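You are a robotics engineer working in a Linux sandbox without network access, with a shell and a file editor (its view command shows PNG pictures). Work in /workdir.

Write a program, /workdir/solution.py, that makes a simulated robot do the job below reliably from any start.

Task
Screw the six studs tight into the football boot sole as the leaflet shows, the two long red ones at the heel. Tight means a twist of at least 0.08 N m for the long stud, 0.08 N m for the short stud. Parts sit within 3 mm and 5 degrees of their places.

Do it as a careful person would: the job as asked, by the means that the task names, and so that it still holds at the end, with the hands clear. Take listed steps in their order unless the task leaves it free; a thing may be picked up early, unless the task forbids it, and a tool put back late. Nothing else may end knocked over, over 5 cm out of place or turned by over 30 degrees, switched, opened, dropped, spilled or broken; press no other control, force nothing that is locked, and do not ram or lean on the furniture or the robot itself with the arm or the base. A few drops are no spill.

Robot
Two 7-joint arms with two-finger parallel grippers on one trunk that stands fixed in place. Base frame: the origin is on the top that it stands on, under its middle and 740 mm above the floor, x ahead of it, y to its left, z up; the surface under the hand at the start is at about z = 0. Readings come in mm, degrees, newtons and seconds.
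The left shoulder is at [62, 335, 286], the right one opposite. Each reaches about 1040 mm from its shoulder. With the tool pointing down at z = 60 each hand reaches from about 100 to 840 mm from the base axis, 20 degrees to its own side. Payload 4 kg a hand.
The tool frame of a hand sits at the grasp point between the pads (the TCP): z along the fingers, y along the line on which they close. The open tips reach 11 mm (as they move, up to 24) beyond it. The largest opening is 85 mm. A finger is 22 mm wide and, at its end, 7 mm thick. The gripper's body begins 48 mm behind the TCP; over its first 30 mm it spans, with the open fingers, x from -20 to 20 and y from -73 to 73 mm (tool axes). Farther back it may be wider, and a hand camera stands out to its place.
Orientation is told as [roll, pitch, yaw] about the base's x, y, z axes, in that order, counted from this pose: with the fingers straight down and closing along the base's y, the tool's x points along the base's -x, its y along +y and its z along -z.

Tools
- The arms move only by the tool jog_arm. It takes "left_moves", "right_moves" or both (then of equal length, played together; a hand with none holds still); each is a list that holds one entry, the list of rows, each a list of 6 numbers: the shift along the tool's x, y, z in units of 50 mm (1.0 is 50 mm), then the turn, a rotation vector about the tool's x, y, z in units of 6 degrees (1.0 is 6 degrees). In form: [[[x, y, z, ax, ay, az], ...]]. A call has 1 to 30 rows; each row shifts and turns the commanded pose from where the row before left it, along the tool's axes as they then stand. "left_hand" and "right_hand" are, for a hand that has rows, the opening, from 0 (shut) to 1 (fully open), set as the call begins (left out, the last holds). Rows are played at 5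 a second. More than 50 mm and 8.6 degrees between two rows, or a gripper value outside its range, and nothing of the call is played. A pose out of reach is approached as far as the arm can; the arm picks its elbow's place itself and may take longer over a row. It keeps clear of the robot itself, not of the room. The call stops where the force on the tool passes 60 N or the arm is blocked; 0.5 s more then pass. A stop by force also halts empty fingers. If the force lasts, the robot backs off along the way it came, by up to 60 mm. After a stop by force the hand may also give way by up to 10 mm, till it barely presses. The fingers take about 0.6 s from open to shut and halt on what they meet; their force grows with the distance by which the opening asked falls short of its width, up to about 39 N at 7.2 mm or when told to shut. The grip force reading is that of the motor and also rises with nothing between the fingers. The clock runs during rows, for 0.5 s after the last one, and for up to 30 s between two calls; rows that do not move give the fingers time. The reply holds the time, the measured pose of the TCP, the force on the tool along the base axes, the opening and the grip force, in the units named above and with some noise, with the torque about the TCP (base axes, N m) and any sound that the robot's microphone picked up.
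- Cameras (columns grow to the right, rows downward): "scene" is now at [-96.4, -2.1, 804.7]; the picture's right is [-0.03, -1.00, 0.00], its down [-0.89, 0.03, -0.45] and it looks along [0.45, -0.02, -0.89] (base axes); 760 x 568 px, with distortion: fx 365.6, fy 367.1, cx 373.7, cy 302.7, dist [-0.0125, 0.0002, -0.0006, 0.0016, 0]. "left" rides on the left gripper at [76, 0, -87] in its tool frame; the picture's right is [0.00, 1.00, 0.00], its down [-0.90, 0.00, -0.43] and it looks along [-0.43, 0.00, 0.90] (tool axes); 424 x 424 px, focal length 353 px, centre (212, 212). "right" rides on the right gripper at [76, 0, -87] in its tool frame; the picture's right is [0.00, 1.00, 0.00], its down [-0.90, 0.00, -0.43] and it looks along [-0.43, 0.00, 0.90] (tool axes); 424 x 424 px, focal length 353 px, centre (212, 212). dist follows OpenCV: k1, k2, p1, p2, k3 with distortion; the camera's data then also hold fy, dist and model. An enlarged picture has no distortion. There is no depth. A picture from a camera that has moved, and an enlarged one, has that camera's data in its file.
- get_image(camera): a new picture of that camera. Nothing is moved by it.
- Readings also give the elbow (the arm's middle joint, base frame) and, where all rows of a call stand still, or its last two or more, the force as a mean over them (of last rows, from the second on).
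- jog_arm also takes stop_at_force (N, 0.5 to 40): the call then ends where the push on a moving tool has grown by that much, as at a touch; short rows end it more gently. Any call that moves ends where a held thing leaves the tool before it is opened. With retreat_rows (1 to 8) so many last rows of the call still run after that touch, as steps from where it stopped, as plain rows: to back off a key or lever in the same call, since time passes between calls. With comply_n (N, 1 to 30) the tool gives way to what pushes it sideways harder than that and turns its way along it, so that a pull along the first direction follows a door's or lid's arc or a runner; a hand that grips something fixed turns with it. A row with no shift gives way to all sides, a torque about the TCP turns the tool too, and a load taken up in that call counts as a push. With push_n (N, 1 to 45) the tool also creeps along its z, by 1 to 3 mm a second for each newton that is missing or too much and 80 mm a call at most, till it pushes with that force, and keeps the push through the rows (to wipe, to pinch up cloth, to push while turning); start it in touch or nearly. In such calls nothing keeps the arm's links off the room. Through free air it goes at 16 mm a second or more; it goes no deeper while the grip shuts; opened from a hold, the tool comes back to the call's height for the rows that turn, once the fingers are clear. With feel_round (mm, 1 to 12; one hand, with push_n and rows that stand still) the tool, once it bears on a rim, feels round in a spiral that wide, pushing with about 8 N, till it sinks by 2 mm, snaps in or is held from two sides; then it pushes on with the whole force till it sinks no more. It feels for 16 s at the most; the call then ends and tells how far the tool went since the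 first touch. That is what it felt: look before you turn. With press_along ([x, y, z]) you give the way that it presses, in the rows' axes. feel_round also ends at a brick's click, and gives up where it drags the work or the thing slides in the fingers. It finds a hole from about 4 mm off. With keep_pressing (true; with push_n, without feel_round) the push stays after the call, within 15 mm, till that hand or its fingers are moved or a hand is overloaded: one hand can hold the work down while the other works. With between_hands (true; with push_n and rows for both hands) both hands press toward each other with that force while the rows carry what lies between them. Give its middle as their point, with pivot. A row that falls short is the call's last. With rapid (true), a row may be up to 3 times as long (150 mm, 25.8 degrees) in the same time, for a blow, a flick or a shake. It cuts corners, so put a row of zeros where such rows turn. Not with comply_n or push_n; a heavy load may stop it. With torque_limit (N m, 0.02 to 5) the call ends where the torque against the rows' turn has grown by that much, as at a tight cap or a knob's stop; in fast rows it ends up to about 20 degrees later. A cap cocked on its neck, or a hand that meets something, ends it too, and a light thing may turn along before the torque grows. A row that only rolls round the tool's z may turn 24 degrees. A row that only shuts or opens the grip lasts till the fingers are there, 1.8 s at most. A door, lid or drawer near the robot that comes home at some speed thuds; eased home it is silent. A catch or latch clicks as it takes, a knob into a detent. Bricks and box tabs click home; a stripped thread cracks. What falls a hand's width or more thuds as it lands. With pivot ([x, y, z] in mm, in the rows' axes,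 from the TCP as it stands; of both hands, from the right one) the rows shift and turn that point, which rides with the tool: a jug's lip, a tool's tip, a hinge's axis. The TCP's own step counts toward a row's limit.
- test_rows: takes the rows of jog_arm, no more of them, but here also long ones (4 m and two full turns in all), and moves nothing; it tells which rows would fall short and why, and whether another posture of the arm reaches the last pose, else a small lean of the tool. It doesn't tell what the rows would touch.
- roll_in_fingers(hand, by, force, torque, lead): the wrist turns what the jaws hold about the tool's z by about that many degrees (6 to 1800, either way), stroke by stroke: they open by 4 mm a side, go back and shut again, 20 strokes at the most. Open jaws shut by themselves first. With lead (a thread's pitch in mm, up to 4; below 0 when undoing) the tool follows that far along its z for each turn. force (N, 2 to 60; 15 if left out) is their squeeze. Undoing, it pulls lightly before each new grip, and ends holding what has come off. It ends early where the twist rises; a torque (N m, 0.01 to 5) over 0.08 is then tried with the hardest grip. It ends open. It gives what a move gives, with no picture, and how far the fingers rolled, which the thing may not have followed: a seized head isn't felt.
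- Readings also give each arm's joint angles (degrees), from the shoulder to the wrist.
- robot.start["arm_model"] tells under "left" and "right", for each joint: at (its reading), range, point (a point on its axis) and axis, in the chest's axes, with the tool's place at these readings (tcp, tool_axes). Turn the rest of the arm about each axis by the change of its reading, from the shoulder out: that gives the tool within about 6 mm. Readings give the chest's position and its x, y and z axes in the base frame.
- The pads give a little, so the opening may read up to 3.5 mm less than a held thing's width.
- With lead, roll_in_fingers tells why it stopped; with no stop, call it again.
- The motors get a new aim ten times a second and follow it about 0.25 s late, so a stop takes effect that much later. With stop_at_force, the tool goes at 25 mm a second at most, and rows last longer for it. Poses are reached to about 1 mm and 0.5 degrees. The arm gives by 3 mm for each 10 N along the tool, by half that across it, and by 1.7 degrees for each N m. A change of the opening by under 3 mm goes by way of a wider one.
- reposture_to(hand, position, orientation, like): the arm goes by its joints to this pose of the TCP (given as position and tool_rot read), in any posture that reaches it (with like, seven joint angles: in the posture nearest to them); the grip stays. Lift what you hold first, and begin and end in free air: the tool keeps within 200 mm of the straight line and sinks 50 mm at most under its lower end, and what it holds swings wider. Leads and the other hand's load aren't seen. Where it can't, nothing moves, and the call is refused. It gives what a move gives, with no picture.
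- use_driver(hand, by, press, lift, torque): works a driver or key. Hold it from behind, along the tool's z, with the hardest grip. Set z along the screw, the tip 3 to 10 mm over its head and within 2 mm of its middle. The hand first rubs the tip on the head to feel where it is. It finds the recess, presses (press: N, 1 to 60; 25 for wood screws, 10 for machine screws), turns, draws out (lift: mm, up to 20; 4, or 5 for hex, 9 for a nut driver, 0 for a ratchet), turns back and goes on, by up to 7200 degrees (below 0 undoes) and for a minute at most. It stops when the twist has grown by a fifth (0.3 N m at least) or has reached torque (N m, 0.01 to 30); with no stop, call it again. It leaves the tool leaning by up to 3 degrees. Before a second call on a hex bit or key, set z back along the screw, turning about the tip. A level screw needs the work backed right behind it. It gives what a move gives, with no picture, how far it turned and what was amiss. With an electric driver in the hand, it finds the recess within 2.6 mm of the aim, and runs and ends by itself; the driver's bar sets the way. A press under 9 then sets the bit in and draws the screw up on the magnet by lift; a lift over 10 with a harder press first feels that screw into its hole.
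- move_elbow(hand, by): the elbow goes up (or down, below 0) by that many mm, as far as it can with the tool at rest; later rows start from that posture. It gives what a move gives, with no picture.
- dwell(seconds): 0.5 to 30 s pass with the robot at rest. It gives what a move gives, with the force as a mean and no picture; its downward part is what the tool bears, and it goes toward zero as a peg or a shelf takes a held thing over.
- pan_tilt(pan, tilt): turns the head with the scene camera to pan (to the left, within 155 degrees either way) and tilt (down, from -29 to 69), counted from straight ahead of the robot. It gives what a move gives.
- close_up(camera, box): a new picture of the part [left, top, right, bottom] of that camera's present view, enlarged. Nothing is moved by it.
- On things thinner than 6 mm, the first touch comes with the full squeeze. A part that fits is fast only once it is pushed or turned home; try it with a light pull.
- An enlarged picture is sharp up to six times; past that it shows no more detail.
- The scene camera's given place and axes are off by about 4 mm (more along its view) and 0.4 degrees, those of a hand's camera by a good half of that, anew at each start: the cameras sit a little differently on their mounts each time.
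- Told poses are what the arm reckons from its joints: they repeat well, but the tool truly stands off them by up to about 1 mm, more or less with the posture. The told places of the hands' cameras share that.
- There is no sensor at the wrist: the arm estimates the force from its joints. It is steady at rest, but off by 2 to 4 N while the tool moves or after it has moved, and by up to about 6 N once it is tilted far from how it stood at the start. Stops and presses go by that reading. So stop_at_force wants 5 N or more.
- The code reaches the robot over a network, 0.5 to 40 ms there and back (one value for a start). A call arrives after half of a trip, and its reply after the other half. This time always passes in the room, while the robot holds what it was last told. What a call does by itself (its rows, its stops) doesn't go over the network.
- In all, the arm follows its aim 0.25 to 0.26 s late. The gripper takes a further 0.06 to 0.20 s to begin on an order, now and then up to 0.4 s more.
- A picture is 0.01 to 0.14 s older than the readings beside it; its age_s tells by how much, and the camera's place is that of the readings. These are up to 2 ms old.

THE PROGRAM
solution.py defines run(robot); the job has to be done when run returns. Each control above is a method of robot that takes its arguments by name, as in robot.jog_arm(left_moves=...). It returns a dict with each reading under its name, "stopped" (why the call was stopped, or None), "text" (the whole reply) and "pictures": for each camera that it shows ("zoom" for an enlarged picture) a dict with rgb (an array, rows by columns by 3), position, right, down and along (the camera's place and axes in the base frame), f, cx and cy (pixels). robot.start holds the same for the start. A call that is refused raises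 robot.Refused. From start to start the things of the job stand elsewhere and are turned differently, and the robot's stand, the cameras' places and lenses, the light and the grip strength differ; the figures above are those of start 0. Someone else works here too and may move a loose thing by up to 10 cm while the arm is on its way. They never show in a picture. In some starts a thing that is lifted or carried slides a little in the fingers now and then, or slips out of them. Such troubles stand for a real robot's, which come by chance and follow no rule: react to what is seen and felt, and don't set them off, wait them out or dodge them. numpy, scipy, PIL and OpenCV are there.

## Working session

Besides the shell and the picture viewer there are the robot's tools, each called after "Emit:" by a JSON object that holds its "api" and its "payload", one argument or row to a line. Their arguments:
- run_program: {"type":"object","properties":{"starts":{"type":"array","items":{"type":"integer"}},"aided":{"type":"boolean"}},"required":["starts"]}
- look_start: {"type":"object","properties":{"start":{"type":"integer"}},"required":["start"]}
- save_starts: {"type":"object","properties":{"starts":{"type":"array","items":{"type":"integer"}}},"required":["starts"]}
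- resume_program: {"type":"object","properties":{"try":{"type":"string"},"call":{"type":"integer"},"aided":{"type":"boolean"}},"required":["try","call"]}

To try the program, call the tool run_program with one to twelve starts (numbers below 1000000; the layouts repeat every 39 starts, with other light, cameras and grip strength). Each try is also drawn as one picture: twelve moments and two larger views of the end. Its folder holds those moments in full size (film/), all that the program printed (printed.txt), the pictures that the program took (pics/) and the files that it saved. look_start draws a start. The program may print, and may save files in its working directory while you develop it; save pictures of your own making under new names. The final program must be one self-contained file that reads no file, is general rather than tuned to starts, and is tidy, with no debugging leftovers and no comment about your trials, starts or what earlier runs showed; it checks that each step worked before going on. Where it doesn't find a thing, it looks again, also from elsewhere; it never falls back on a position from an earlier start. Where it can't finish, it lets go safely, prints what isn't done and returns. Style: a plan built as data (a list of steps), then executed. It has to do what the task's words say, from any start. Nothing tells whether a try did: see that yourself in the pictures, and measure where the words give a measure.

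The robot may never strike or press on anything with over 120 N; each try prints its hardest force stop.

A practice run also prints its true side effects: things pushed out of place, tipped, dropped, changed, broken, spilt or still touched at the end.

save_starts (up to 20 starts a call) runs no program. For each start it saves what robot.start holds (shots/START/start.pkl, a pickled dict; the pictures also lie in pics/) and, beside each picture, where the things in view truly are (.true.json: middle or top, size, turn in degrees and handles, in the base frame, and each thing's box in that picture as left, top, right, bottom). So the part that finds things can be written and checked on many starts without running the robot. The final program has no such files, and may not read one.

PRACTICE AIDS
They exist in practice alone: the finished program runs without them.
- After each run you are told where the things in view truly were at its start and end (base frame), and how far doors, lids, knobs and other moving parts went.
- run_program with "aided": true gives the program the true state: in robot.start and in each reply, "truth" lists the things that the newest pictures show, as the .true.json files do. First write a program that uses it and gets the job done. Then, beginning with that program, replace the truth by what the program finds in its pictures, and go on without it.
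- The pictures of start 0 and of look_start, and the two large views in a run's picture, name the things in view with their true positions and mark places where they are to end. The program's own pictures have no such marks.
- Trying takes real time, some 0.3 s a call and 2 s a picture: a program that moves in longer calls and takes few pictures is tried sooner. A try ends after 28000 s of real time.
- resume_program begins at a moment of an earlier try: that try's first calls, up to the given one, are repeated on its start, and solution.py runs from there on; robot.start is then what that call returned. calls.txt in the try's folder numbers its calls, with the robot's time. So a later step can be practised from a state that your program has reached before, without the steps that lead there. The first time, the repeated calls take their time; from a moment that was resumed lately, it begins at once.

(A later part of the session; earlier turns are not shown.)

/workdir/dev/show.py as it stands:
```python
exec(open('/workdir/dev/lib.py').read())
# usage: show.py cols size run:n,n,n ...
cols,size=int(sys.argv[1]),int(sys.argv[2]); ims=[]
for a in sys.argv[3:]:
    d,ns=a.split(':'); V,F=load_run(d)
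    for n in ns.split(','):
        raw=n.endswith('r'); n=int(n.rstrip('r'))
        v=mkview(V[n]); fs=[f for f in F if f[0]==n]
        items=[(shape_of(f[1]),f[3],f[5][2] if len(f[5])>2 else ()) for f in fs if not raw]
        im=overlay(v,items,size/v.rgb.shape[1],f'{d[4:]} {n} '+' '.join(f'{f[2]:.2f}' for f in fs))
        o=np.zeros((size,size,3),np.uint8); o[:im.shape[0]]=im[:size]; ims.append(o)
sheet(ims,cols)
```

```bash
cd /workdir; cat src/e_room.py src/f_plan.py
```

```text
# ---------------------------------------------------------------- what stands where

class Box:
    """A box with a rounded skin; every obstacle is made of these."""

    def __init__(self, pose, low, high, skin=0.0):
        self.pose, self.half, self.skin = pose @ frame(np.add(low, high) / 2), np.subtract(high, low) / 2, skin

    def gap(self, columns):
        back, half = inverse(self.pose).astype(np.float32), self.half[:, None].astype(np.float32)
        beyond = np.abs(back[:3, :3] @ columns + back[:3, 3:]) - half
        return np.sqrt(np.square(beyond.clip(0)).sum(0)) + np.minimum(beyond.max(0), 0) - self.skin

    def solid(self):
        return placed(self.pose, block(-self.half - self.skin, self.half + self.skin))


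def rod(start, end, radius):
    return Box(frame(start, onto(UP, end - start)), (0, 0, 0), (0, 0, distance(start, end)), radius)


def slab(top):
    """Everything below a height."""
    return Box(frame(), (-3000, -3000, -500), (3000, 3000, top))


def gaps(points, boxes, limit):
    """Each point's way to the nearest box, up to the limit."""
    columns = np.ascontiguousarray(points.reshape(-1, 3).T, np.float32)
    nearest = np.full(columns.shape[1], limit, np.float32)
    if len(nearest):
        low, high = columns.min(1), columns.max(1)
        for box in boxes:
            if box.gap((low + high)[:, None] / 2)[0] < distance(low, high) / 2 + limit:
                np.minimum(nearest, box.gap(columns), out=nearest)
    return nearest.reshape(points.shape[:-1])


@dataclass(eq=False)
class Stud:
    """A loose stud. Until it has been measured from close by, only its rough place is known."""
    kind: str
    pose: np.ndarray
    measured: bool = False

    @property
    def middle(self):
        return self.pose[:3, 3] + self.pose[:3, 2] * (HEX_TOP[self.kind] / 2 - 1)

    @property
    def on_sole(self):
        return self.middle[2] > SOLE_HEIGHT

    def box(self):
        return Box(self.pose, (0, 0, 1), (0, 0, HEX_TOP[self.kind] - 4.5), FLANGE_RADIUS + (1 if self.measured else 8))


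@dataclass
class Room:
    """The table (by its corner between the two walls) and the things on it."""
    corner: np.ndarray = None
    leaflet: np.ndarray = None
    sole: np.ndarray = None
    boards: list = field(default_factory=list)
    studs: list = field(default_factory=list)
    seated: dict = field(default_factory=dict)

    def socket(self, name):
        return carry(self.sole, [[*SOCKETS[name], SOCKET_HEIGHT]])[0]

    def sockets(self, pair, filled):
        return [name for name in SOCKETS if name.startswith(pair) and (name in self.seated) == filled]

    def socket_under(self, stud):
        """The empty socket in which a stud of that pose stands, if any."""
        upright = angle_between(stud[:3, 2], UP) < 8
        return next((name for name in self.sockets("", filled=False)
                     if upright and distance(stud[:3, 3], self.socket(name)) < 11), None)

    def holders(self):
        return [board @ frame([x, y, 0]) for board in self.boards for x, y in HOLDERS]

    def inside_table(self, points):
        """The way from points to the table's nearest edge."""
        from_corner = self.corner[:2] - points[..., :2]
        return np.minimum(from_corner, TABLE_SIZE - from_corner).min(-1)

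    def screens(self):
        """The leaflet with its stand, and the foot of the robot's mast; each hides a part of the table."""
        face = self.leaflet @ frame(rotation=turn(1, np.degrees(np.arctan2(LEAFLET_LEAN, LEAFLET_HEIGHT))))
        return [Box(face, (0, -LEAFLET_HALF, 0), (15, LEAFLET_HALF, np.hypot(LEAFLET_LEAN, LEAFLET_HEIGHT)), 12),
                Box(self.leaflet, (40, -LEAFLET_HALF, 0), (200, LEAFLET_HALF, 70), 12),
                rod(0 * UP, 45 * UP, 56), Box(frame(), (-115, -25, 75), (70, 25, 100), 10)]

    def furniture(self):
        """The screens, the two walls, the shelf past the table's right end, and the mast with the robot's head."""
        corner, far = frame(self.corner), 3000
        return self.screens() + [
            Box(corner, (0, -far, -far), (far, far, far), 10), Box(corner, (-far, 0, -far), (far, far, far), 10),
            Box(corner, (-500, -far, -far), (far, -TABLE_SIZE[1], far), 5),
            rod(100 * UP, np.array([-125, 0, 800]), 32), Box(frame(), (-150, -50, 740), (-70, 50, 850), 20)]

    def sole_boxes(self):
        spans = [(-120, 120, -55, 55, 10), (-136, 136, -25, 30, SOLE_HEIGHT), (-128, 122, -36, 35, SOLE_HEIGHT),
                 (10, 108, -50, 50, SOLE_HEIGHT)]
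        return [Box(self.sole, (x0, y0, 0), (x1, y1, top)) for x0, x1, y0, y1, top in spans if self.sole is not None]

    def supports(self):
        """What a stud can rest on."""
        (length, width), half = BOARD_HALF, HOLDER_HALF
        return ([slab(0)] + self.sole_boxes()
                + [Box(board, (-length, -width, 0), (length, width, BOARD_HEIGHT)) for board in self.boards]
                + [Box(holder, (-half, -half, 0), (half, half, HOLDER_HEIGHT)) for holder in self.holders()])

    def height(self, points):
        """The height of the highest support under each point."""
        heights = np.zeros(len(points))
        for box in self.supports()[1:]:
            over = (np.abs(carry(inverse(box.pose), points)[:, :2]) < box.half[:2]).all(1)
            heights = np.maximum(heights, over * (box.pose[2, 3] + box.half[2]))
        return heights

    def obstacles(self, but=None):
        """Everything but the given loose stud, or the stud in the given socket."""
        seated = [Stud(kind, frame(self.socket(name)), True) for name, kind in self.seated.items()
                  if name != but and self.sole is not None]
        loose = [stud for stud in self.studs if stud is not but and (stud.measured or not stud.on_sole)]
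        return self.furniture() + self.supports() + [stud.box() for stud in loose + seated]


# ---------------------------------------------------------------- the hand's form and its grasps

def mirrored(rows):
    return np.unique([(x, side * y, *rest) for x, y, *rest in rows for side in (-1, 1)], axis=0)


def pad_points():
    """Points on the fingers, from nearly shut on a stud to the work opening."""
    inner, tip = WORK_OPENING / 2, fingertip(2 * FLAT_RADIUS)
    ends = itertools.product(np.linspace(-PAD_HALF_WIDTH, PAD_HALF_WIDTH, 5),
                             (FLAT_RADIUS, inner, inner + 4.2, inner + 8.4), [tip])
    shafts = [(x, y, tip - back) for back in (9, 18, 28, PAD_LENGTH) for x in (-PAD_HALF_WIDTH, 0, PAD_HALF_WIDTH)
              for y in (FLAT_RADIUS, inner + 7 + back / 5)]
    return mirrored([*ends, *shafts])


def body_balls():
    """Balls (x, y, z, radius) that cover the knuckles, the gripper's body, its cameras and the wrist."""
    knuckles = [(x, y, z, 12) for x in (-8, 8) for z, ys in ((-25, (10, 32)), (-48, (20, 52)), (-70, (20, 55)))
                for y in ys]
    return mirrored(knuckles + [(0, 30, -90, 20), (-44, 12, -92, 13), (-44, 12, -114, 13), (79, 0, -101, 25),
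                                (50, 0, -115, 20), (65, 0, -151, 20), (65, 30, -151, 20), (0, 0, -112, 40),
                                (0, 0, -145, 44), (0, 0, -190, 47), (0, 0, -240, 52), (0, 0, -305, 58)])


PAD_POINTS, BODY_BALLS = pad_points(), body_balls()
RIM = 2    # grasps of this way and higher are on the flange; the lower ones are on the flats and the corners


def way_up(tools):
    """How far the hand has to rise before it may travel."""
    body = (carry(tools, BODY_BALLS[:, :3])[..., 2] - BODY_BALLS[:, 3]).min(-1)
    return TRAVEL_HEIGHT + 15 - np.minimum(body, carry(tools, PAD_POINTS)[..., 2].min(-1))


def hovering(tools):
    """Where the hand takes its last look. With the camera on top it stands back, or its load would hide the goal."""
    return shifted(tools, HOVER * UP - 110 * tools[..., 2, :1].clip(0) ** 1.5 * tools[..., :3, 2])


def pad_depth(grasps, points):
    """How far inside the pads' outline points of a stud lie."""
    local = carry(inverse(grasps), points)
    return np.minimum(PAD_HALF_WIDTH - np.abs(local[..., 0]), fingertip(2 * FLAT_RADIUS) - local[..., 2])


def hex_grasps(top, radius, slant):
    """Grasps that close along y on the hexagon and keep off the flange, with their costs.

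    The pads must reach well past the middle of the flats, and further still past the corners, or they ride up.
    """
    rotation, tip = FINGERS_DOWN @ turn(1, slant), fingertip(2 * FLAT_RADIUS)
    chord, spare = np.sqrt(FLANGE_RADIUS ** 2 - radius ** 2), 1.0 if radius > FLAT_RADIUS else 0.0
    flange = [(x * share, 0, z) for x in np.linspace(-chord, chord, 9) for share, z in ((1, 1.4), (0.6, FLANGE_TOP))]
    middle = np.outer(np.linspace(FLANGE_TOP, top, 24), UP)
    for aside in np.arange(-15, 15.1, 1.0):
        ends = np.array([(aside, 0, z) for z in np.arange(28, -8, -0.25)])
        grasps = frame(ends - tip * rotation[:, 2], rotation)
        clear = np.minimum.accumulate(-pad_depth(grasps, flange).max(1))
        for wanted in (1.2, 3.0, 4.8):
            grasp = grasps[max(np.sum(clear >= wanted) - 1, 0)]
            hold = (top - FLANGE_TOP) * np.mean(np.clip((pad_depth(grasp, middle) - spare) / 4, 0, 1))
            overhang = max(0.0, -carry(grasp, PAD_POINTS)[:, 2].min())
            if hold >= 1.3 and overhang < 4.5:
                yield grasp, 6 / hold + 0.15 * overhang + 0.02 * abs(aside) + 0.3 * spare


def rim_grasp(slant, aside):
    """A grasp on the flange's rim, with its cost; it serves only to lay a stud down anew."""
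    rotation, tip = FINGERS_DOWN @ turn(1, slant), fingertip(2 * FLAT_RADIUS)
    yield frame(0.6 * UP - rotation @ [aside, 0, tip - 4.5], rotation), 3 + 0.05 * abs(aside)


def grasp_table(top):
    """The tool's poses in the stud's frame, their costs and their families, which differ in the approach."""
    rows = []
    for slant in [*range(-170, -100, 10), *range(-100, 100, 5), *range(100, 181, 10)]:
        choices = [(range(0, 360, 60), hex_grasps(top, FLAT_RADIUS, slant)),
                   (range(30, 360, 60), hex_grasps(top, CORNER_RADIUS, slant))]
        choices += [(range(0, 360, 30), rim_grasp(slant, aside)) for aside in (-6, 0, 6) if slant % 10 == 0]
        for way, (azimuths, grasps) in enumerate(choices):
            rows += [(frame(rotation=turn(2, azimuth)) @ grasp, cost, (way, slant, azimuth))
                     for grasp, cost in grasps for azimuth in azimuths]
    return [np.array(column) for column in zip(*rows)]


GRASPS = {kind: grasp_table(top) for kind, top in HEX_TOP.items()}


def best_of_each(costs, families):
    """The index of the cheapest workable member of each family, cheapest first."""
    order = np.argsort(costs)[:np.isfinite(costs).sum()]
    return order[np.sort(np.unique(families[order], axis=0, return_index=True)[1])] if len(order) else order


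def crowding(gap, ease):
    """Nothing with room to spare, one at a touch, and infinite beyond."""
    return np.where(gap > 0, (1 - np.minimum(gap, ease) / ease) ** 2, np.inf)


# ---------------------------------------------------------------- planning

@dataclass
class Stroke:
    """A hand comes down on a goal: the joints to start from, and the tool's pose at the bottom."""
    cost: float = np.inf
    hand: str = None
    joints: np.ndarray = None
    tool: np.ndarray = None
    goal: np.ndarray = None
    swing: float = 0.0


def is_parked(joints):
    return np.abs(joints - PARKED).max() < 8


def cheapest(strokes):
    return min(strokes, key=lambda stroke: stroke.cost, default=Stroke())


class Planner:
    """Chooses postures, grasps and routes. One arm works while the other one is parked."""

    def __init__(self, arms, room, joints):
        self.arms, self.room, self.joints = arms, room, joints
        self.random = np.random.default_rng(0)
        self.failed = []

    def arm_boxes(self, hand, joints):
        places, tool = self.arms[hand].chain(joints)
        return [self.column(hand), rod(places[1], places[3], 60), rod(places[3], places[5], 55),
                rod(places[5], tool[:3, 3], 70)]

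    def column(self, hand):
        foot = self.arms[hand].foot
        return rod(foot * [1, 1, 0], foot + self.arms[hand].links[0] * UP, 56)

    def columns(self):
        return [self.column(hand) for hand in HANDS]

    def hand_gaps(self, hand, tools, boxes):
        """The room round the fingers, and round the rest of the hand."""
        boxes = boxes + [self.column(hand)]
        body = gaps(carry(tools, BODY_BALLS[:, :3]), boxes, 90) - BODY_BALLS[:, 3]
        return gaps(carry(tools, PAD_POINTS), boxes, 30).min(-1), body.min(-1)

    def arm_gap(self, hand, joints, boxes):
        """The room round the upper arm and forearm, also towards their own hand."""
        places, tool = self.arms[hand].chain(joints)
        upper = np.linspace(places[..., 1, :], places[..., 3, :], 6, axis=-2)
        fore = np.linspace(places[..., 3, :], places[..., 5, :], 5, axis=-2)
        outside = gaps(np.concatenate([upper[..., 2:, :], fore], -2), boxes, 200).min(-1) - 60
        hand_balls = carry(tool, [(0, 0, 0), (0, 0, -70), (55, 0, -105), (45, 0, -150)])
        return np.minimum(outside, distance(upper[..., None, :, :], hand_balls[..., None, :]).min((-1, -2)) - 95)

    def reluctance(self, hand, tools):
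        """The cost of reaching far or back past the trunk, of changing arms, and of trying again what has failed."""
        costs = distance(tools[:, :2, 3], self.arms[hand].foot[:2]) / 600 + 0.15 * is_parked(self.joints(hand))
        costs += 2 * crowding(tools[:, 0, 3] - 10, 90)
        for stroke in self.failed:
            alike = np.sum(tools[:, :3, :3] * stroke.tool[:3, :3], (1, 2)) > 2.8
            costs += 1.5 * (stroke.hand == hand) * (alike & (distance(tools[:, :3, 3], stroke.tool[:3, 3]) < 40))
        return costs

    def postures(self, hand, paths, boxes, angles=0.0):
        """For each path of tool poses, the cost of the best posture that can follow it, and its first joints.

        The angles tell how far the tool has swung clockwise at each pose.
        """
        arm = self.arms[hand]
        sway = -ELBOW_SHARE * arm.signs[2] * np.asarray(angles)
        joints = np.stack([arm.solve(paths, third + sway, bend) for third in range(-90, 91, 15) for bend in (1, -1)], 1)
        slack = arm.slack(joints)
        slack[..., 0] = np.minimum(slack[..., 0], FARTHEST_SWING - np.abs(joints[..., 0]))
        slack[..., 3] = np.minimum(slack[..., 3], joints[..., 3] - 15) * 2
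        with np.errstate(invalid="ignore"):
            workable = (slack > 8).all((2, 3)) & (np.abs(np.diff(joints, axis=2)) < 70).all((2, 3))
        chosen = joints[workable]
        costs = np.full(workable.shape, np.inf)
        costs[workable] = (crowding(slack[workable].min(1) - 8, 25).sum(1) + np.abs(chosen[..., 2]).max(1) / 200
                           + 3 * crowding(np.abs(chosen[..., 5]).min(1) - 8, 25)
                           + 2 * crowding(self.arm_gap(hand, chosen, boxes).min(1) - 15, 70)
                           + np.abs(chosen[:, 0] - self.joints(hand)).max(1) / 600)
        return costs.min(1), joints[np.arange(len(paths)), costs.argmin(1), 0]

    def others(self, hand, but=None):
        return self.room.obstacles(but) + self.arm_boxes(HANDS[hand == "left"], PARKED)

    def strokes(self, hand, tools, goals, extra=0.0, swing=0.0, slides=np.zeros(3), but=None, seeing=True):
        """Rate ways to come down to tool poses, with the goal in sight, and then to swing clockwise or to slide."""
        goals, hovers = np.broadcast_to(goals, tools.shape), hovering(tools)
        boxes, pivots = self.others(hand, but), goals[:, :3, 3]
        sight = pivots - carry(hovers, [CAMERA_PLACE])[:, 0]
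        tilts = angle_between(tools[:, :3, 2], -UP)
        costs = extra + np.where(tilts < 96, tilts / 45, np.inf) + self.reluctance(hand, tools)
        if seeing:
            costs += crowding(70 - angle_between(sight, -UP), 25)
            costs += crowding(27 - angle_between(sight, tools[:, :3, :3] @ CAMERA_AXES[2]), 3)
        shares = np.linspace(0, 1, int(np.ceil(swing / 25 + distance(slides, 0).max() / 15)) + 1)
        paths = np.stack([hovers] + [shifted(swung(tools, pivots, turn(2, -share * swing)), share * slides)
                                     for share in shares], 1)
        for k in range(1, paths.shape[1]):
            live = np.isfinite(costs)
            pads, body = self.hand_gaps(hand, paths[live, k], boxes)
            costs[live] += (2 * crowding(pads - 0.7, 3) + 2 * crowding(body - 3, 20)) / len(shares)
        live = np.flatnonzero(np.isfinite(costs))
        paths[live, 0, 2, 3] += np.maximum(way_up(hovers[live]), 0)
        posture_costs, joints = self.postures(hand, paths[live], boxes, [0, *shares * swing])
        total = costs[live] + posture_costs + crowding(self.hand_gaps(hand, paths[live, 0], boxes)[1] - 5, 20)
        return {i: Stroke(cost, hand, first, tools[i], goals[i], swing)
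                for i, cost, first in zip(live, total, joints) if np.isfinite(cost)}

    def viewpoint(self, hand, point, away):
        """A posture from which the hand's camera sees a point over the fingertips."""
        turns = [turn(2, yaw) @ FINGERS_DOWN @ turn(1, pitch) @ turn(0, roll)
                 for yaw in range(0, 360, 20) for pitch in (-15, 0, 15, 30, 45) for roll in (-25, 0, 25)]
        sight = turn(1, -15) @ UP
        tools = frame(point - np.array(turns) @ (CAMERA_PLACE + away * sight), np.array(turns))
        costs, joints = self.postures(hand, tools[:, None], self.others(hand))
        costs += ((angle_between(tools[:, :3, :3] @ sight, -UP) - 15) / 15) ** 2 + self.reluctance(hand, tools)
        costs += crowding(np.minimum(*self.hand_gaps(hand, tools, self.others(hand) + [slab(TRAVEL_HEIGHT)])) - 8, 20)
        eyes = carry(tools, [CAMERA_PLACE])[:, 0]
        tall = self.room.furniture() + self.room.sole_boxes() + self.columns()
        costs += 3 * crowding(gaps(np.linspace(point + 25 * UP, eyes, 12), tall, 30).min(0), 20).clip(0, 2)
        best = costs.argmin()
        return Stroke(costs[best], hand, joints[best], tools[best])

    def pickups(self, hand, stud, but=None):
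        """The best stroke for each family of grasps, cheapest first, and the families."""
        grasps, costs, families = GRASPS[stud.kind]
        tools = stud.pose @ grasps
        live = np.flatnonzero(tools[:, 2, 2] < -0.25)
        boxes = self.room.obstacles(but or stud)
        room = np.concatenate([gaps(carry(tools[batch], PAD_POINTS), boxes, 4).min(1)
                               for batch in np.array_split(live, 24)])
        live = live[best_of_each(costs[live] + 2 * crowding(room - 0.7, 3), families[live])]
        strokes = self.strokes(hand, tools[live], stud.pose, costs[live], but=but or stud)
        return sorted(((stroke, families[live[i]]) for i, stroke in strokes.items()), key=lambda pair: pair[0].cost)

    def seating(self, hand, held, socket, but=None):
        """The best stroke that sets a stud, held so in the tool's frame, on a socket and starts its thread."""
        goals = frame(self.room.socket(socket) + (THREAD_LENGTH - 1) * UP, turn(2, np.arange(0, 360, 10)))
        return cheapest(self.strokes(hand, goals @ inverse(held), goals, swing=CATCH_TURN, but=but).values())

    def rolling(self, hand, stud, socket):
        """The best stroke that takes a seated stud by its flats, with as wide a swing as there is room for."""
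        height = fingertip(2 * FLAT_RADIUS) + FLANGE_TOP + 1.6
        tools = stud @ frame(height * UP, turn(2, np.arange(0, 360, 60)) @ FINGERS_DOWN)
        return cheapest(stroke for swing, cost in ((180, 0.0), (120, 0.6), (60, 2.0))
                        for stroke in self.strokes(hand, tools, stud, cost, swing, but=socket).values())

    def direct(self, stud, sockets, but=None):
        """The cheapest way to take a stud straight to one of the sockets: its cost and the pickup."""
        best = np.inf, Stroke()
        for hand in HANDS:
            tried = set()
            for pickup, (way, slant, _) in self.pickups(hand, stud, but):
                if way < RIM and slant not in tried and pickup.cost + 0.5 < best[0]:
                    tried.add(slant)
                    held = inverse(pickup.tool) @ stud.pose
                    cost = pickup.cost + min(self.seating(hand, held, name, but or stud).cost for name in sockets)
                    best = min(best, (cost, pickup), key=lambda option: option[0])
        return best

    def rests(self, kind, but=None):
        """Poses in which to let go of a stud at free places on the table, each with the cost of going on from there."""
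        places = flat_poses(np.arange(160, 600, 40), np.arange(-520, 560, 40))[:, :3, 3]
        things = [box for box in self.room.obstacles(but) if box.pose[2, 3] >= 0] + self.columns()
        room = np.minimum(gaps(places + 10 * UP, things, 130), self.room.inside_table(places))
        costs = 2 * crowding(room - 40, 90) + (distance(places, (400, 0, 0)) / 300) ** 2
        rests = []
        for _ in range(4):
            place, cost = places[costs.argmin()], costs.min()
            costs[distance(places, place) < 130] = np.inf
            for (tilt, onward), drop in itertools.product(REST_COSTS.items(), (0.5, 5.0)):
                height = drop - lowest_point(kind, frame(rotation=turn(1, tilt)))[2]
                rests += [(frame(place + height * UP, turn(2, yaw) @ turn(1, tilt)), cost + onward + 0.4 * drop)
                          for yaw in range(0, 360, 45 if tilt % 180 else 360)]
        return rests

    def laying(self, hand, held, rests, but=None):
        """The best stroke that puts a held stud down on one of the rests."""
        spins = frame(rotation=turn(2, np.arange(0, 360, 20)))
        goals = np.concatenate([pose @ spins for pose, _ in rests])
        onward = np.repeat([cost for _, cost in rests], len(spins))
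        return cheapest(self.strokes(hand, goals @ inverse(held), goals, onward, but=but, seeing=False).values())

    def relayed(self, stud, rests):
        """The cheapest way to take a stud to a rest first: its cost and the pickup."""
        best = np.inf, Stroke()
        for hand in HANDS:
            tried = set()
            for pickup, (way, slant, _) in self.pickups(hand, stud):
                if (way, slant) not in tried and pickup.cost + REST_COSTS[0] + 1 < best[0]:
                    tried.add((way, slant))
                    cost = pickup.cost + self.laying(hand, inverse(pickup.tool) @ stud.pose, rests, stud).cost
                    best = min(best, (cost, pickup), key=lambda option: option[0])
        return best

    def nudging(self, hand, stud):
        """The best stroke that pushes a stud into the open with the back of a finger; its goal is where it gets to."""
        choices = itertools.product(range(0, 360, 15), (0, 180), range(-50, 51, 25), (-25, 0, 25), (-4, 0, 4), (-6, 2))
        yaw, flip, pitch, roll, aside, height = np.array(list(choices)).T
        across, along = np.moveaxis(turn(2, yaw)[:, :, :2], 2, 0)
        tools = frame(stud.middle + aside[:, None] * across - 15 * along,
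                      turn(2, yaw) @ turn(0, roll) @ FINGERS_DOWN @ turn(1, pitch))
        tools = tools @ frame([0, -WORK_OPENING / 2 - PAD_THICKNESS, -fingertip(WORK_OPENING)], turn(2, flip))
        tools[:, 2, 3] += stud.middle[2] + height - carry(tools, PAD_POINTS)[..., 2].min(1)
        track = stud.middle + np.linspace(0.2, 1, 5)[:, None, None] * PUSH * along
        things = self.room.obstacles(stud) + self.columns()
        room = gaps(track, [box for box in things if box.pose[2, 3] + box.half[2] > stud.middle[2] - 4], 60)
        extra = (crowding(room.min(0) - 5, 5) + 6 * crowding(room[-1], 60)
                 + 8 * crowding(gaps(track[-1], self.columns() + self.room.furniture(), 200), 200)
                 + crowding(self.room.inside_table(track[-1]) - 30, 60)
                 + 2 * crowding(pad_depth(tools, [stud.middle])[:, 0] + 5, 9))
        goals = shifted(stud.pose, PUSH * along)
        return cheapest(self.strokes(hand, tools, goals, extra, 0, (PUSH + 5) * along, stud, False).values())

    def route(self, hand, goal, holding):
        """Joint waypoints to the goal. A held stud stays low and over the table if that can be done."""
        for low in (holding, False, False):
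            if waypoints := self.search_route(hand, goal, low):
                return waypoints
        raise NoWay(f"the {hand} arm has no free way")

    def search_route(self, hand, goal, low):
        """The shortest free way over a net of random postures, or None."""
        arm, start, other = self.arms[hand], self.joints(hand), HANDS[hand == "left"]
        boxes = self.room.furniture() + self.arm_boxes(other, self.joints(other))

        def clearance(joints):
            tools = arm.chain(joints)[1]
            room = np.minimum(np.minimum(*self.hand_gaps(hand, tools, boxes + [slab(TRAVEL_HEIGHT)])),
                              self.arm_gap(hand, joints, boxes) - 10)
            if low:
                room = np.minimum(room, np.minimum(self.room.inside_table(tools[:, :3, 3]) - 50, 380 - tools[:, 2, 3]))
            return np.minimum(room, arm.slack(joints).min(1) * 4)

        needed = min(15.0, clearance(np.array([start, goal])).min() - 2)
        middles = start + self.random.choice([0, 0.25, 0.5, 0.75, 1], (3000, 1)) * (goal - start)
        nodes = middles + self.random.normal(size=(3000, 7)) * self.random.uniform(5, 50, (3000, 1))
        nodes = np.vstack([start, goal, nodes[clearance(nodes) > 20][:250]])
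        lengths = np.linalg.norm((nodes[:, None] - nodes) * [2, 3, 1.5, 2, 1, 1, 0.7], axis=-1) + 40
        checked = set()
        for _ in range(1500):
            before, path = dijkstra(lengths, indices=1, return_predecessors=True)[1], [0]
            while path[-1] != 1 and before[path[-1]] >= 0:
                path.append(before[path[-1]])
            if path[-1] != 1:
                break
            for a, b in set(zip(path, path[1:])) - checked:
                steps = np.linspace(nodes[a], nodes[b], int(np.abs(nodes[a] - nodes[b]).max() / 2) + 2)
                if clearance(steps).min() < needed:
                    lengths[a, b] = lengths[b, a] = 0
                    break
                checked.add((a, b))
            else:
                return [leg for a, b in zip(path, path[1:]) for leg in self.legs(arm, nodes[a], nodes[b])]
        return None

    def legs(self, arm, start, goal):
        """Split a joint move until the tool keeps near the straight line on each leg, as reposture_to wants."""
        way = arm.chain(np.linspace(start, goal, 21))[1][:, :3, 3]
        if (distance(way, np.linspace(way[0], way[-1], 21)).max() < 150
                and way[:, 2].min() > min(way[0, 2], way[-1, 2]) - 35):
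            return [goal]
        return self.legs(arm, start, (start + goal) / 2) + self.legs(arm, (start + goal) / 2, goal)
```

```bash
cd /workdir; python dev/show.py 3 600 021_start40:10,11,11r; grep -n 'truth\|true' runs/021_start40/log.txt | head -12 | cut -c1-300; sed -n 1,24p runs/021_start40/log.txt | cut -c1-250
```

```text
    0.0 >> prepare
    1.2    view 2 pads 0.84 [497.56 391.72 293.58] tilt 180.0 az -98 x 179.9 d [ 6.25  2.01 -8.35] 0.1s
    1.2    camera left [ 1.95 -2.02  0.68]
    1.2    view 3 pads 0.68 [371.41 -43.7  350.84] tilt 180.0 az 91 x 180.0 d [ 2.1  -1.52 -3.89] 0.1s
    1.2    camera right [-2.19  1.5   5.14]
    4.0    jog_ l [495.6 389.7 292.8] tilt 0.0 F [-0.5, -0.5, -0.2] w 25.6 
   12.4    repo l [376.  328.7 809.7] tilt 59.9 F [-1.2, 0.0, -0.1] w 25.6  dq 1 q [  1. -15.   0.  45.   1.  90.  -0.]
   14.4    jog_ r [373.6 -42.1 345.7] tilt 0.0 F [0.0, 1.6, 0.4] w 26.5 
   21.9    repo r [ 376.2 -328.6  810.2] tilt 60.1 F [1.1, -2.3, -2.1] w 26.5  dq 0 q [  0. -15.   0.  45.   0.  90.   0.]
   21.9 >> survey
   23.0    view 5 sole 0.62 [238.92 126.39] 165.2
   23.0    view 6 sole 0.62 [238.96 126.4 ] 165.2
   23.0    view 7 sole 0.56 [236.79 127.34] 165.2
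   23.0    view 5 boards [(0.51, array([291.19, 436.86]), np.float64(-5.0))]
   23.0    view 6 boards [(0.65, array([290.9 , 437.16]), np.float64(-5.1)), (0.7, array([ 334.04, -298.26]), np.float64(33.4))]
   23.0    view 7 boards [(0.64, array([ 333.95, -297.52]), np.float64(33.6))]
   23.0    view 5 spots [('short', 439, 423, 10), ('short', 275, 290, 10)]
   23.0    view 6 spots [('long', 368, -327, 19), ('short', 180, -154, 10), ('short', 439, 422, 10), ('short', 275, 290, 10)]
   23.0    view 7 spots [('long', 368, -327, 19), ('short', 179, -154, 10), ('short', 164, -321, 10)]
   23.0 >> inspect
   23.0    stroke left 0.6 swing 0.0
   30.9    repo l [181.8 496.9 241.5] tilt 0.3 F [0.2, -0.5, 0.0] w 25.6  dq 1 q [-55. -10.  -1. 128.   0.  61.  74.]
   31.9    view 8 boards [(np.float64(0.79), array([297.6 , 444.57]), np.float64(-4.8))]
   31.9    view 8 spots [('long', 230, 472, 19)]
```

View /workdir/pics/m.png

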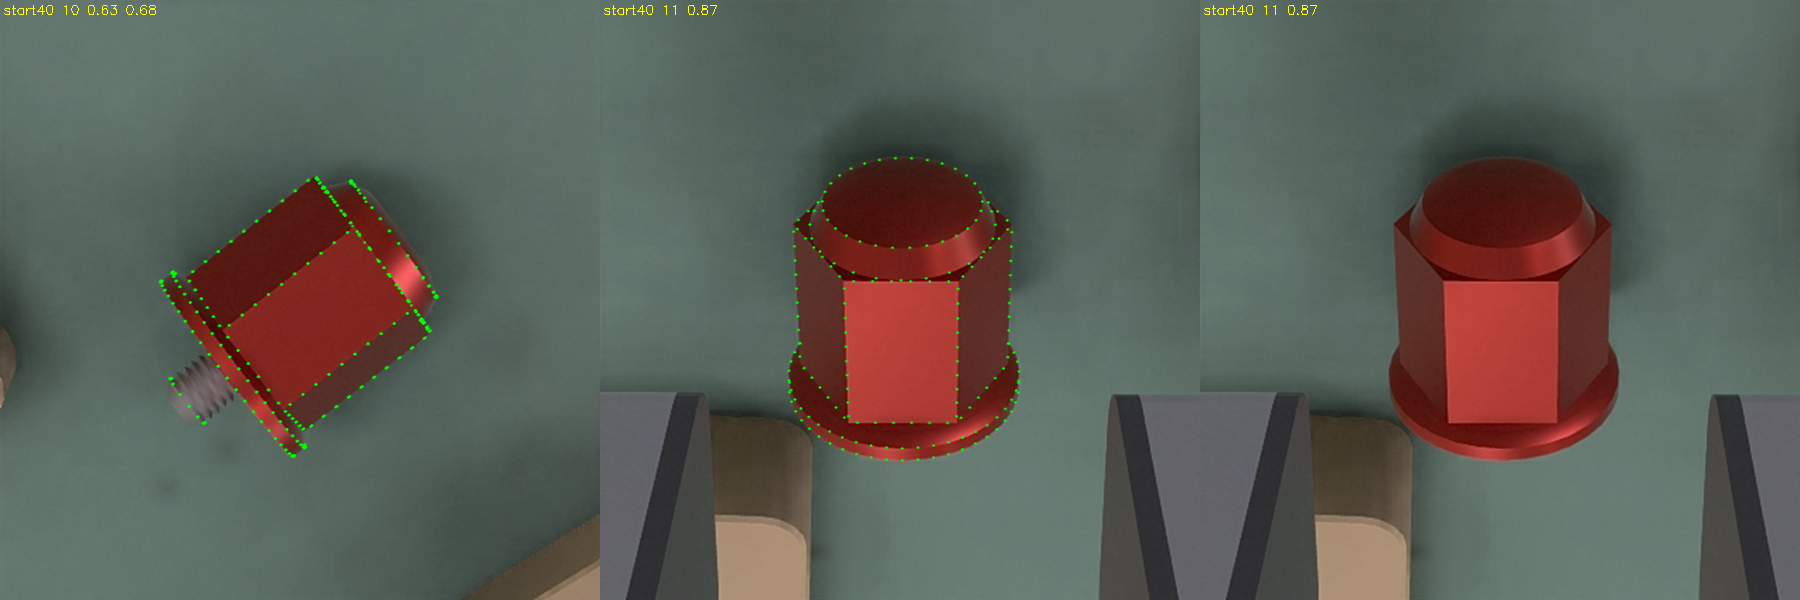

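```bash
cd /workdir; cat dev/lib.py | head -60; ls shots | head -50 | tr '\n' ' '; ls shots/1 shots/1/pics; python - <<'E'
import json
t=json.load(open('/workdir/shots/1/pics/000_scene.true.json'))
print(json.dumps(t)[:3000])
E
```

```text
import pickle, glob, json, time, sys, os
for _f in sorted(glob.glob('/workdir/src/*.py')): exec(compile(open(_f).read(),_f,'exec'))
np.set_printoptions(precision=2,suppress=True,linewidth=170)
def tool_of(l,h): return frame(l[h+'_position'],Rotation.from_euler('xyz',l[h+'_tool_rot'],degrees=True).as_matrix()@FINGERS_DOWN)
def overlay(v,items,sc=1,text=''):
    im=(255*(v.rgb[...,::-1]/255.)**.7).astype(np.uint8); im=cv2.resize(im,None,fx=sc,fy=sc,interpolation=cv2.INTER_AREA if sc<1 else cv2.INTER_CUBIC)
    for shape,pose,*b in items:
        for u in (v.project(carry(pose,shape.seen(pose,v.eye,*b)[:,:3]))+.5)*sc-.5: cv2.circle(im,(int(u[0]*16),int(u[1]*16)),12,(0,255,0),-1,cv2.LINE_AA,4)
    cv2.putText(im,text,(3,14),0,.45,(0,255,255)); return im
def sheet(ims,cols,name='/workdir/pics/m.png'):
    ims=list(ims)+[ims[0]*0]*(-len(ims)%cols); cv2.imwrite(name,np.vstack([np.hstack(ims[i:i+cols]) for i in range(0,len(ims),cols)]))
def start_view(s):
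    d=pickle.load(open(f'/workdir/shots/{s}/start.pkl','rb')); p=dict(d['pictures']['scene'])
    K=np.array([[p['f'],0,p['cx']-.5],[0,p.get('fy',p['f']),p['cy']-.5],[0,0,1]]); N=K.copy(); N[1,1]=N[0,0]
    p['rgb']=cv2.undistort(p['rgb'],K,np.array(p.get('dist',[0]*5),float),None,N)
    return View(p,p['position']), json.load(open(f'/workdir/shots/{s}/pics/000_scene.true.json'))['things']
def stream(path):
    out=[]
    with open(path,'rb') as f:
        while True:
            try: out.append(pickle.load(f))
            except EOFError: return out
def load_run(d):
    V={v['n']:v for v in stream(f'/workdir/runs/{d}/views.pkl')}
    try: F=stream(f'/workdir/runs/{d}/fits.pkl')
    except FileNotFoundError: F=[]
    return V,F
def mkview(v):
    p=dict(v['pic']); p['rgb']=cv2.imdecode(p['rgb'],1); return View(p,v['eye'])
def shape_of(name): return dict(STUD_SHAPES,socket=SOCKET_SHAPE,pads=PADS_SHAPE)[name]
0 1 10 11 12 13 14 15 16 17 18 19 2 20 21 22 23 24 25 26 27 28 29 3 30 31 32 33 34 35 36 37 38 4 5 6 7 8 9 shots/1:
pics
start.pkl

shots/1/pics:
000_left.json
000_left.png
000_left.true.json
000_right.json
000_right.png
000_right.true.json
000_scene.json
000_scene.png
000_scene.true.json
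{"time_s": 0.0, "things": [{"name": "boot sole", "centre": [243.0, 131.0, 29.0], "size": [273.0, 110.0, 58.0], "yaw": 166.0, "tilt": 0, "foot_top_z": [0.0, 58.0], "box": [306, 311, 402, 432]}, {"name": "long stud", "centre": [373.0, -326.0, 18.0], "size": [19.0, 19.0, 24.0], "yaw": -53.0, "tilt": 98, "foot_top_z": [6.0, 29.0], "box": [566, 353, 577, 363]}, {"name": "long stud", "centre": [230.0, 473.0, 21.0], "size": [19.0, 19.0, 24.0], "yaw": -24.0, "tilt": 0, "foot_top_z": [9.0, 34.0], "box": [204, 339, 214, 349]}, {"name": "short stud", "centre": [286.0, 300.0, 9.0], "size": [19.0, 19.0, 20.0], "yaw": -38.0, "tilt": 102, "foot_top_z": [-6.0, 23.0], "box": [286, 336, 295, 344]}, {"name": "short stud", "centre": [182.0, -152.0, 10.0], "size": [19.0, 19.0, 20.0], "yaw": -151.0, "tilt": 0, "foot_top_z": [0.0, 20.0], "box": [480, 421, 490, 431]}, {"name": "short stud", "centre": [443.0, 429.0, 10.0], "size": [19.0, 19.0, 20.0], "yaw": 156.0, "tilt": 0, "foot_top_z": [0.0, 20.0], "box": [259, 272, 267, 281]}, {"name": "short stud", "centre": [165.0, -319.0, 10.0], "size": [19.0, 19.0, 20.0], "yaw": -93.0, "tilt": 0, "foot_top_z": [0.0, 20.0], "box": [565, 448, 576, 459]}, {"name": "studding leaflet", "centre": [622.0, 415.0, 133.0], "size": [420.0, 193.0, 265.0], "yaw": -93.0, "tilt": 0, "foot_top_z": [0.0, 265.0], "box": [204, 130, 372, 271]}, {"name": "stud board", "centre": [298.0, 445.0, 11.0], "size": [200.0, 180.0, 21.0], "yaw": -95.0, "tilt": 0, "foot_top_z": [0.0, 21.0], "box": [196, 287, 288, 370]}, {"name": "second stud board", "centre": [339.0, -298.0, 11.0], "size": [200.0, 180.0, 21.0], "yaw": -57.0, "tilt": 0, "foot_top_z": [0.0, 21.0], "box": [497, 323, 620, 425]}]}
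```

```bash
cd /workdir; cat dev/trace.py | head -120; sed -n 44p runs/021_start40/log.txt
```

```text
# ---- development tracing
import pickle, time, sys, traceback, resource
np.set_printoptions(precision=2,suppress=True,linewidth=200)
LOG=open('log.txt','w'); VIEWS=[0]; JOB=[None]
def log(*a):
    t=JOB[0].body.readings['t'] if JOB[0] else 0
    print(f'{t:7.1f}',*a,file=LOG,flush=True)
def pz(p): return 'None' if p is None else f"{p[:3,3].round(2)} tilt {angle_between(p[:3,2],UP):.1f} az {heading(p[:3,2]):.0f} x {heading(p[:3,0]):.1f}"
def wrap(cls,name,after):
    old=getattr(cls,name) if cls else globals()[name]
    def new(*a,**k):
        t0=time.process_time(); r=old(*a,**k); after(r,time.process_time()-t0,*a,**k); return r
    if cls: setattr(cls,name,new)
    else: globals()[name]=new
def enter(name):
    old=getattr(Job,name)
    def new(self,*a,**k):
        JOB[0]=self; log('>>',name,*[x for x in a if isinstance(x,str)]); return old(self,*a,**k)
    setattr(Job,name,new)
for n in 'prepare survey seat tighten recover pick nudge put_down set_in inspect clear_hands'.split(): enter(n)
def _order(r,dt,self,control,**k):
    if 'truth' in r and r['truth']: self.truth=r['truth']
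    if control in('close_up','get_image','pan_tilt','dwell'): return
    h=k.get('hand') or ('left' if 'left_moves' in k else 'right'); T=self.tool(h)
    extra=[l for l in r["text"].split("\n") if "joints allow" not in l and not l.startswith(('left_','right_','chest','head','t:')) and l.strip()]
    if control=='roll_in_fingers' or len(k.get(h+'_moves',[[]])[0])>16: extra.append(f'q {self.joints(h).round()}')
    if control=='reposture_to': extra.append(f"dq {np.abs(self.joints(h)-k['like']).max():.0f} q {self.joints(h).round()}")
    log('  ',control[:4],h[0],T[:3,3],'tilt',angle_between(T[:3,2],-UP).round(1),'F',r[h+'_wrist_force'],'w',r[h+'_grip_width'],r['stopped'] or '',*extra)
wrap(Body,'order',_order)
def _view(r,dt,self,picture,eye):
    VIEWS[0]+=1; self.n=VIEWS[0]; j=JOB[0]
    pic=dict(picture); pic['rgb']=cv2.imencode('.png',picture['rgb'])[1]
    with open('views.pkl','ab') as f: pickle.dump(dict(n=self.n,pic=pic,eye=eye,room={k:([(s.kind,s.pose,s.measured) for s in v] if k=='studs' else v) for k,v in vars(j.room).items()},readings={k:v for k,v in j.body.readings.items() if k not in('pictures','truth','arm_model')},truth=getattr(j.body,'truth',None)),f)
wrap(View,'__init__',_view)
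def _locate(r,dt,self,shape,guesses,*a,**k):
    name=[n for n,s in dict(STUD_SHAPES,socket=SOCKET_SHAPE,pads=PADS_SHAPE).items() if s is shape][0]
    log('   view',self.n,name,f'{r[0]:.2f}',pz(r[1]),'d',r[1][:3,3]-guesses[0][:3,3] if len(guesses)<50 else '',f'{dt:.1f}s')
    with open('fits.pkl','ab') as f: pickle.dump((self.n,name,r[0],r[1],np.array(guesses[0]),a,k),f)
wrap(View,'locate',_locate)
wrap(None,'find_spots',lambda r,dt,v,*a:log('   view',v.n,'spots',[(s.kind,*s.middle.round().astype(int).tolist()) for s in r]))
wrap(None,'find_boards',lambda r,dt,v,*a:r and log('   view',v.n,'boards',[(round(s,2),p[:2,3],heading(p[:3,0]).round(1)) for s,p in r]))
wrap(None,'find_sole',lambda r,dt,v,*a:r[0]>.2 and log('   view',v.n,'sole',round(r[0],2),r[1][:2,3],heading(r[1][:3,0]).round(1)))
wrap(None,'measure_loose',lambda r,dt,v,*a:log('   loose',pz(r[1].pose)))
wrap(Body,'calibrate',lambda r,dt,s,h:log('   camera',h,s.camera_places[h]-CAMERA_PLACE))
wrap(Job,'measure_load',lambda r,dt,s:log('   load',s.load.pose[:3,3],'slant',np.degrees(np.arctan2(s.load.pose[0,2],-s.load.pose[2,2])).round(1),'side',np.degrees(s.load.pose[1,2]).round(1)))
def _pick(old):
    def new(self,stud,stroke):
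        if stroke.hand:
            G=inverse(stroke.tool)@stud.pose; log('   planned',stroke.hand,round(stroke.cost,1),G[:3,3],'slant',np.degrees(np.arctan2(G[0,2],-G[2,2])).round(1),'spin',(heading(inverse(G)[:3,1])%60).round())
        return old(self,stud,stroke)
    return new
Job.pick=_pick(Job.pick)
def _direct(r,dt,self,stud,sockets,but=None):
    if stud in self.room.studs: log('   direct',round(r[0],1),f'{dt:.1f}s')
wrap(Planner,'direct',_direct)
wrap(Planner,'relayed',lambda r,dt,*a:log('   relayed',round(r[0],1),f'{dt:.1f}s'))
wrap(Planner,'route',lambda r,dt,*a:dt>2 and log('   route',len(r),f'{dt:.1f}s'))
def _sw(old):
    def new(self,hand,joints,*a):
        try: return old(self,hand,joints,*a)
        except Refusal: log('   REFUSED',hand,self.joints(hand).round(),joints.round()); raise
    return new
Body.swing_to=_sw(Body.swing_to)
def _iss(r,dt,view,room,socket,blockers):
    place=room.socket(socket); reaches=view.scale(place)*np.array([4,3,2,1.5,1])
    log('   view',view.n,'is_socket',r,socket,np.array([view.refine(SOLE_SHAPE,shifted(room.sole,place-room.socket(n)),(1,1,1,.01,.01,2),reaches,blockers)[0] for n in SOCKETS]))
wrap(None,'is_socket',_iss)
def _st(old):
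    def new(self,stroke):
        if stroke.hand: log('   stroke',stroke.hand,round(stroke.cost,1),'swing',stroke.swing)
        return old(self,stroke)
    return new
Job.start=_st(Job.start)
for _s in PLAN: _s.action=getattr(Job,_s.action.__name__)
_Trouble=Trouble.__init__
def _tr(self,*a): log('..' if 'was refused' in str(a) else '!!',*a); Exception.__init__(self,*a)
Trouble.__init__=_tr
_run=run
def run(robot):
    try: _run(robot)
    except BaseException: log(traceback.format_exc()); raise
    finally: print('end',JOB[0].body.readings['t'],sorted(JOB[0].tight),resource.getrusage(0).ru_maxrss//1000,'MB',round(time.process_time()),'cpu')
   55.5    jog_ r [ 385.8 -339.7   45.1] tilt 17.5 F [-1.2, 2.8, 2.5] w 0.0 stopped in row 2 (right hand): the force on the tool passed its limit at 60 N (the readings are from after the stop); the commanded pose is now the measured one stops so far: 1, the hardest at 60 N stopped in row 2 (right hand): the force on the tool passed its limit at 60 N (the readings are from after the stop); the commanded pose is now the measured one
```

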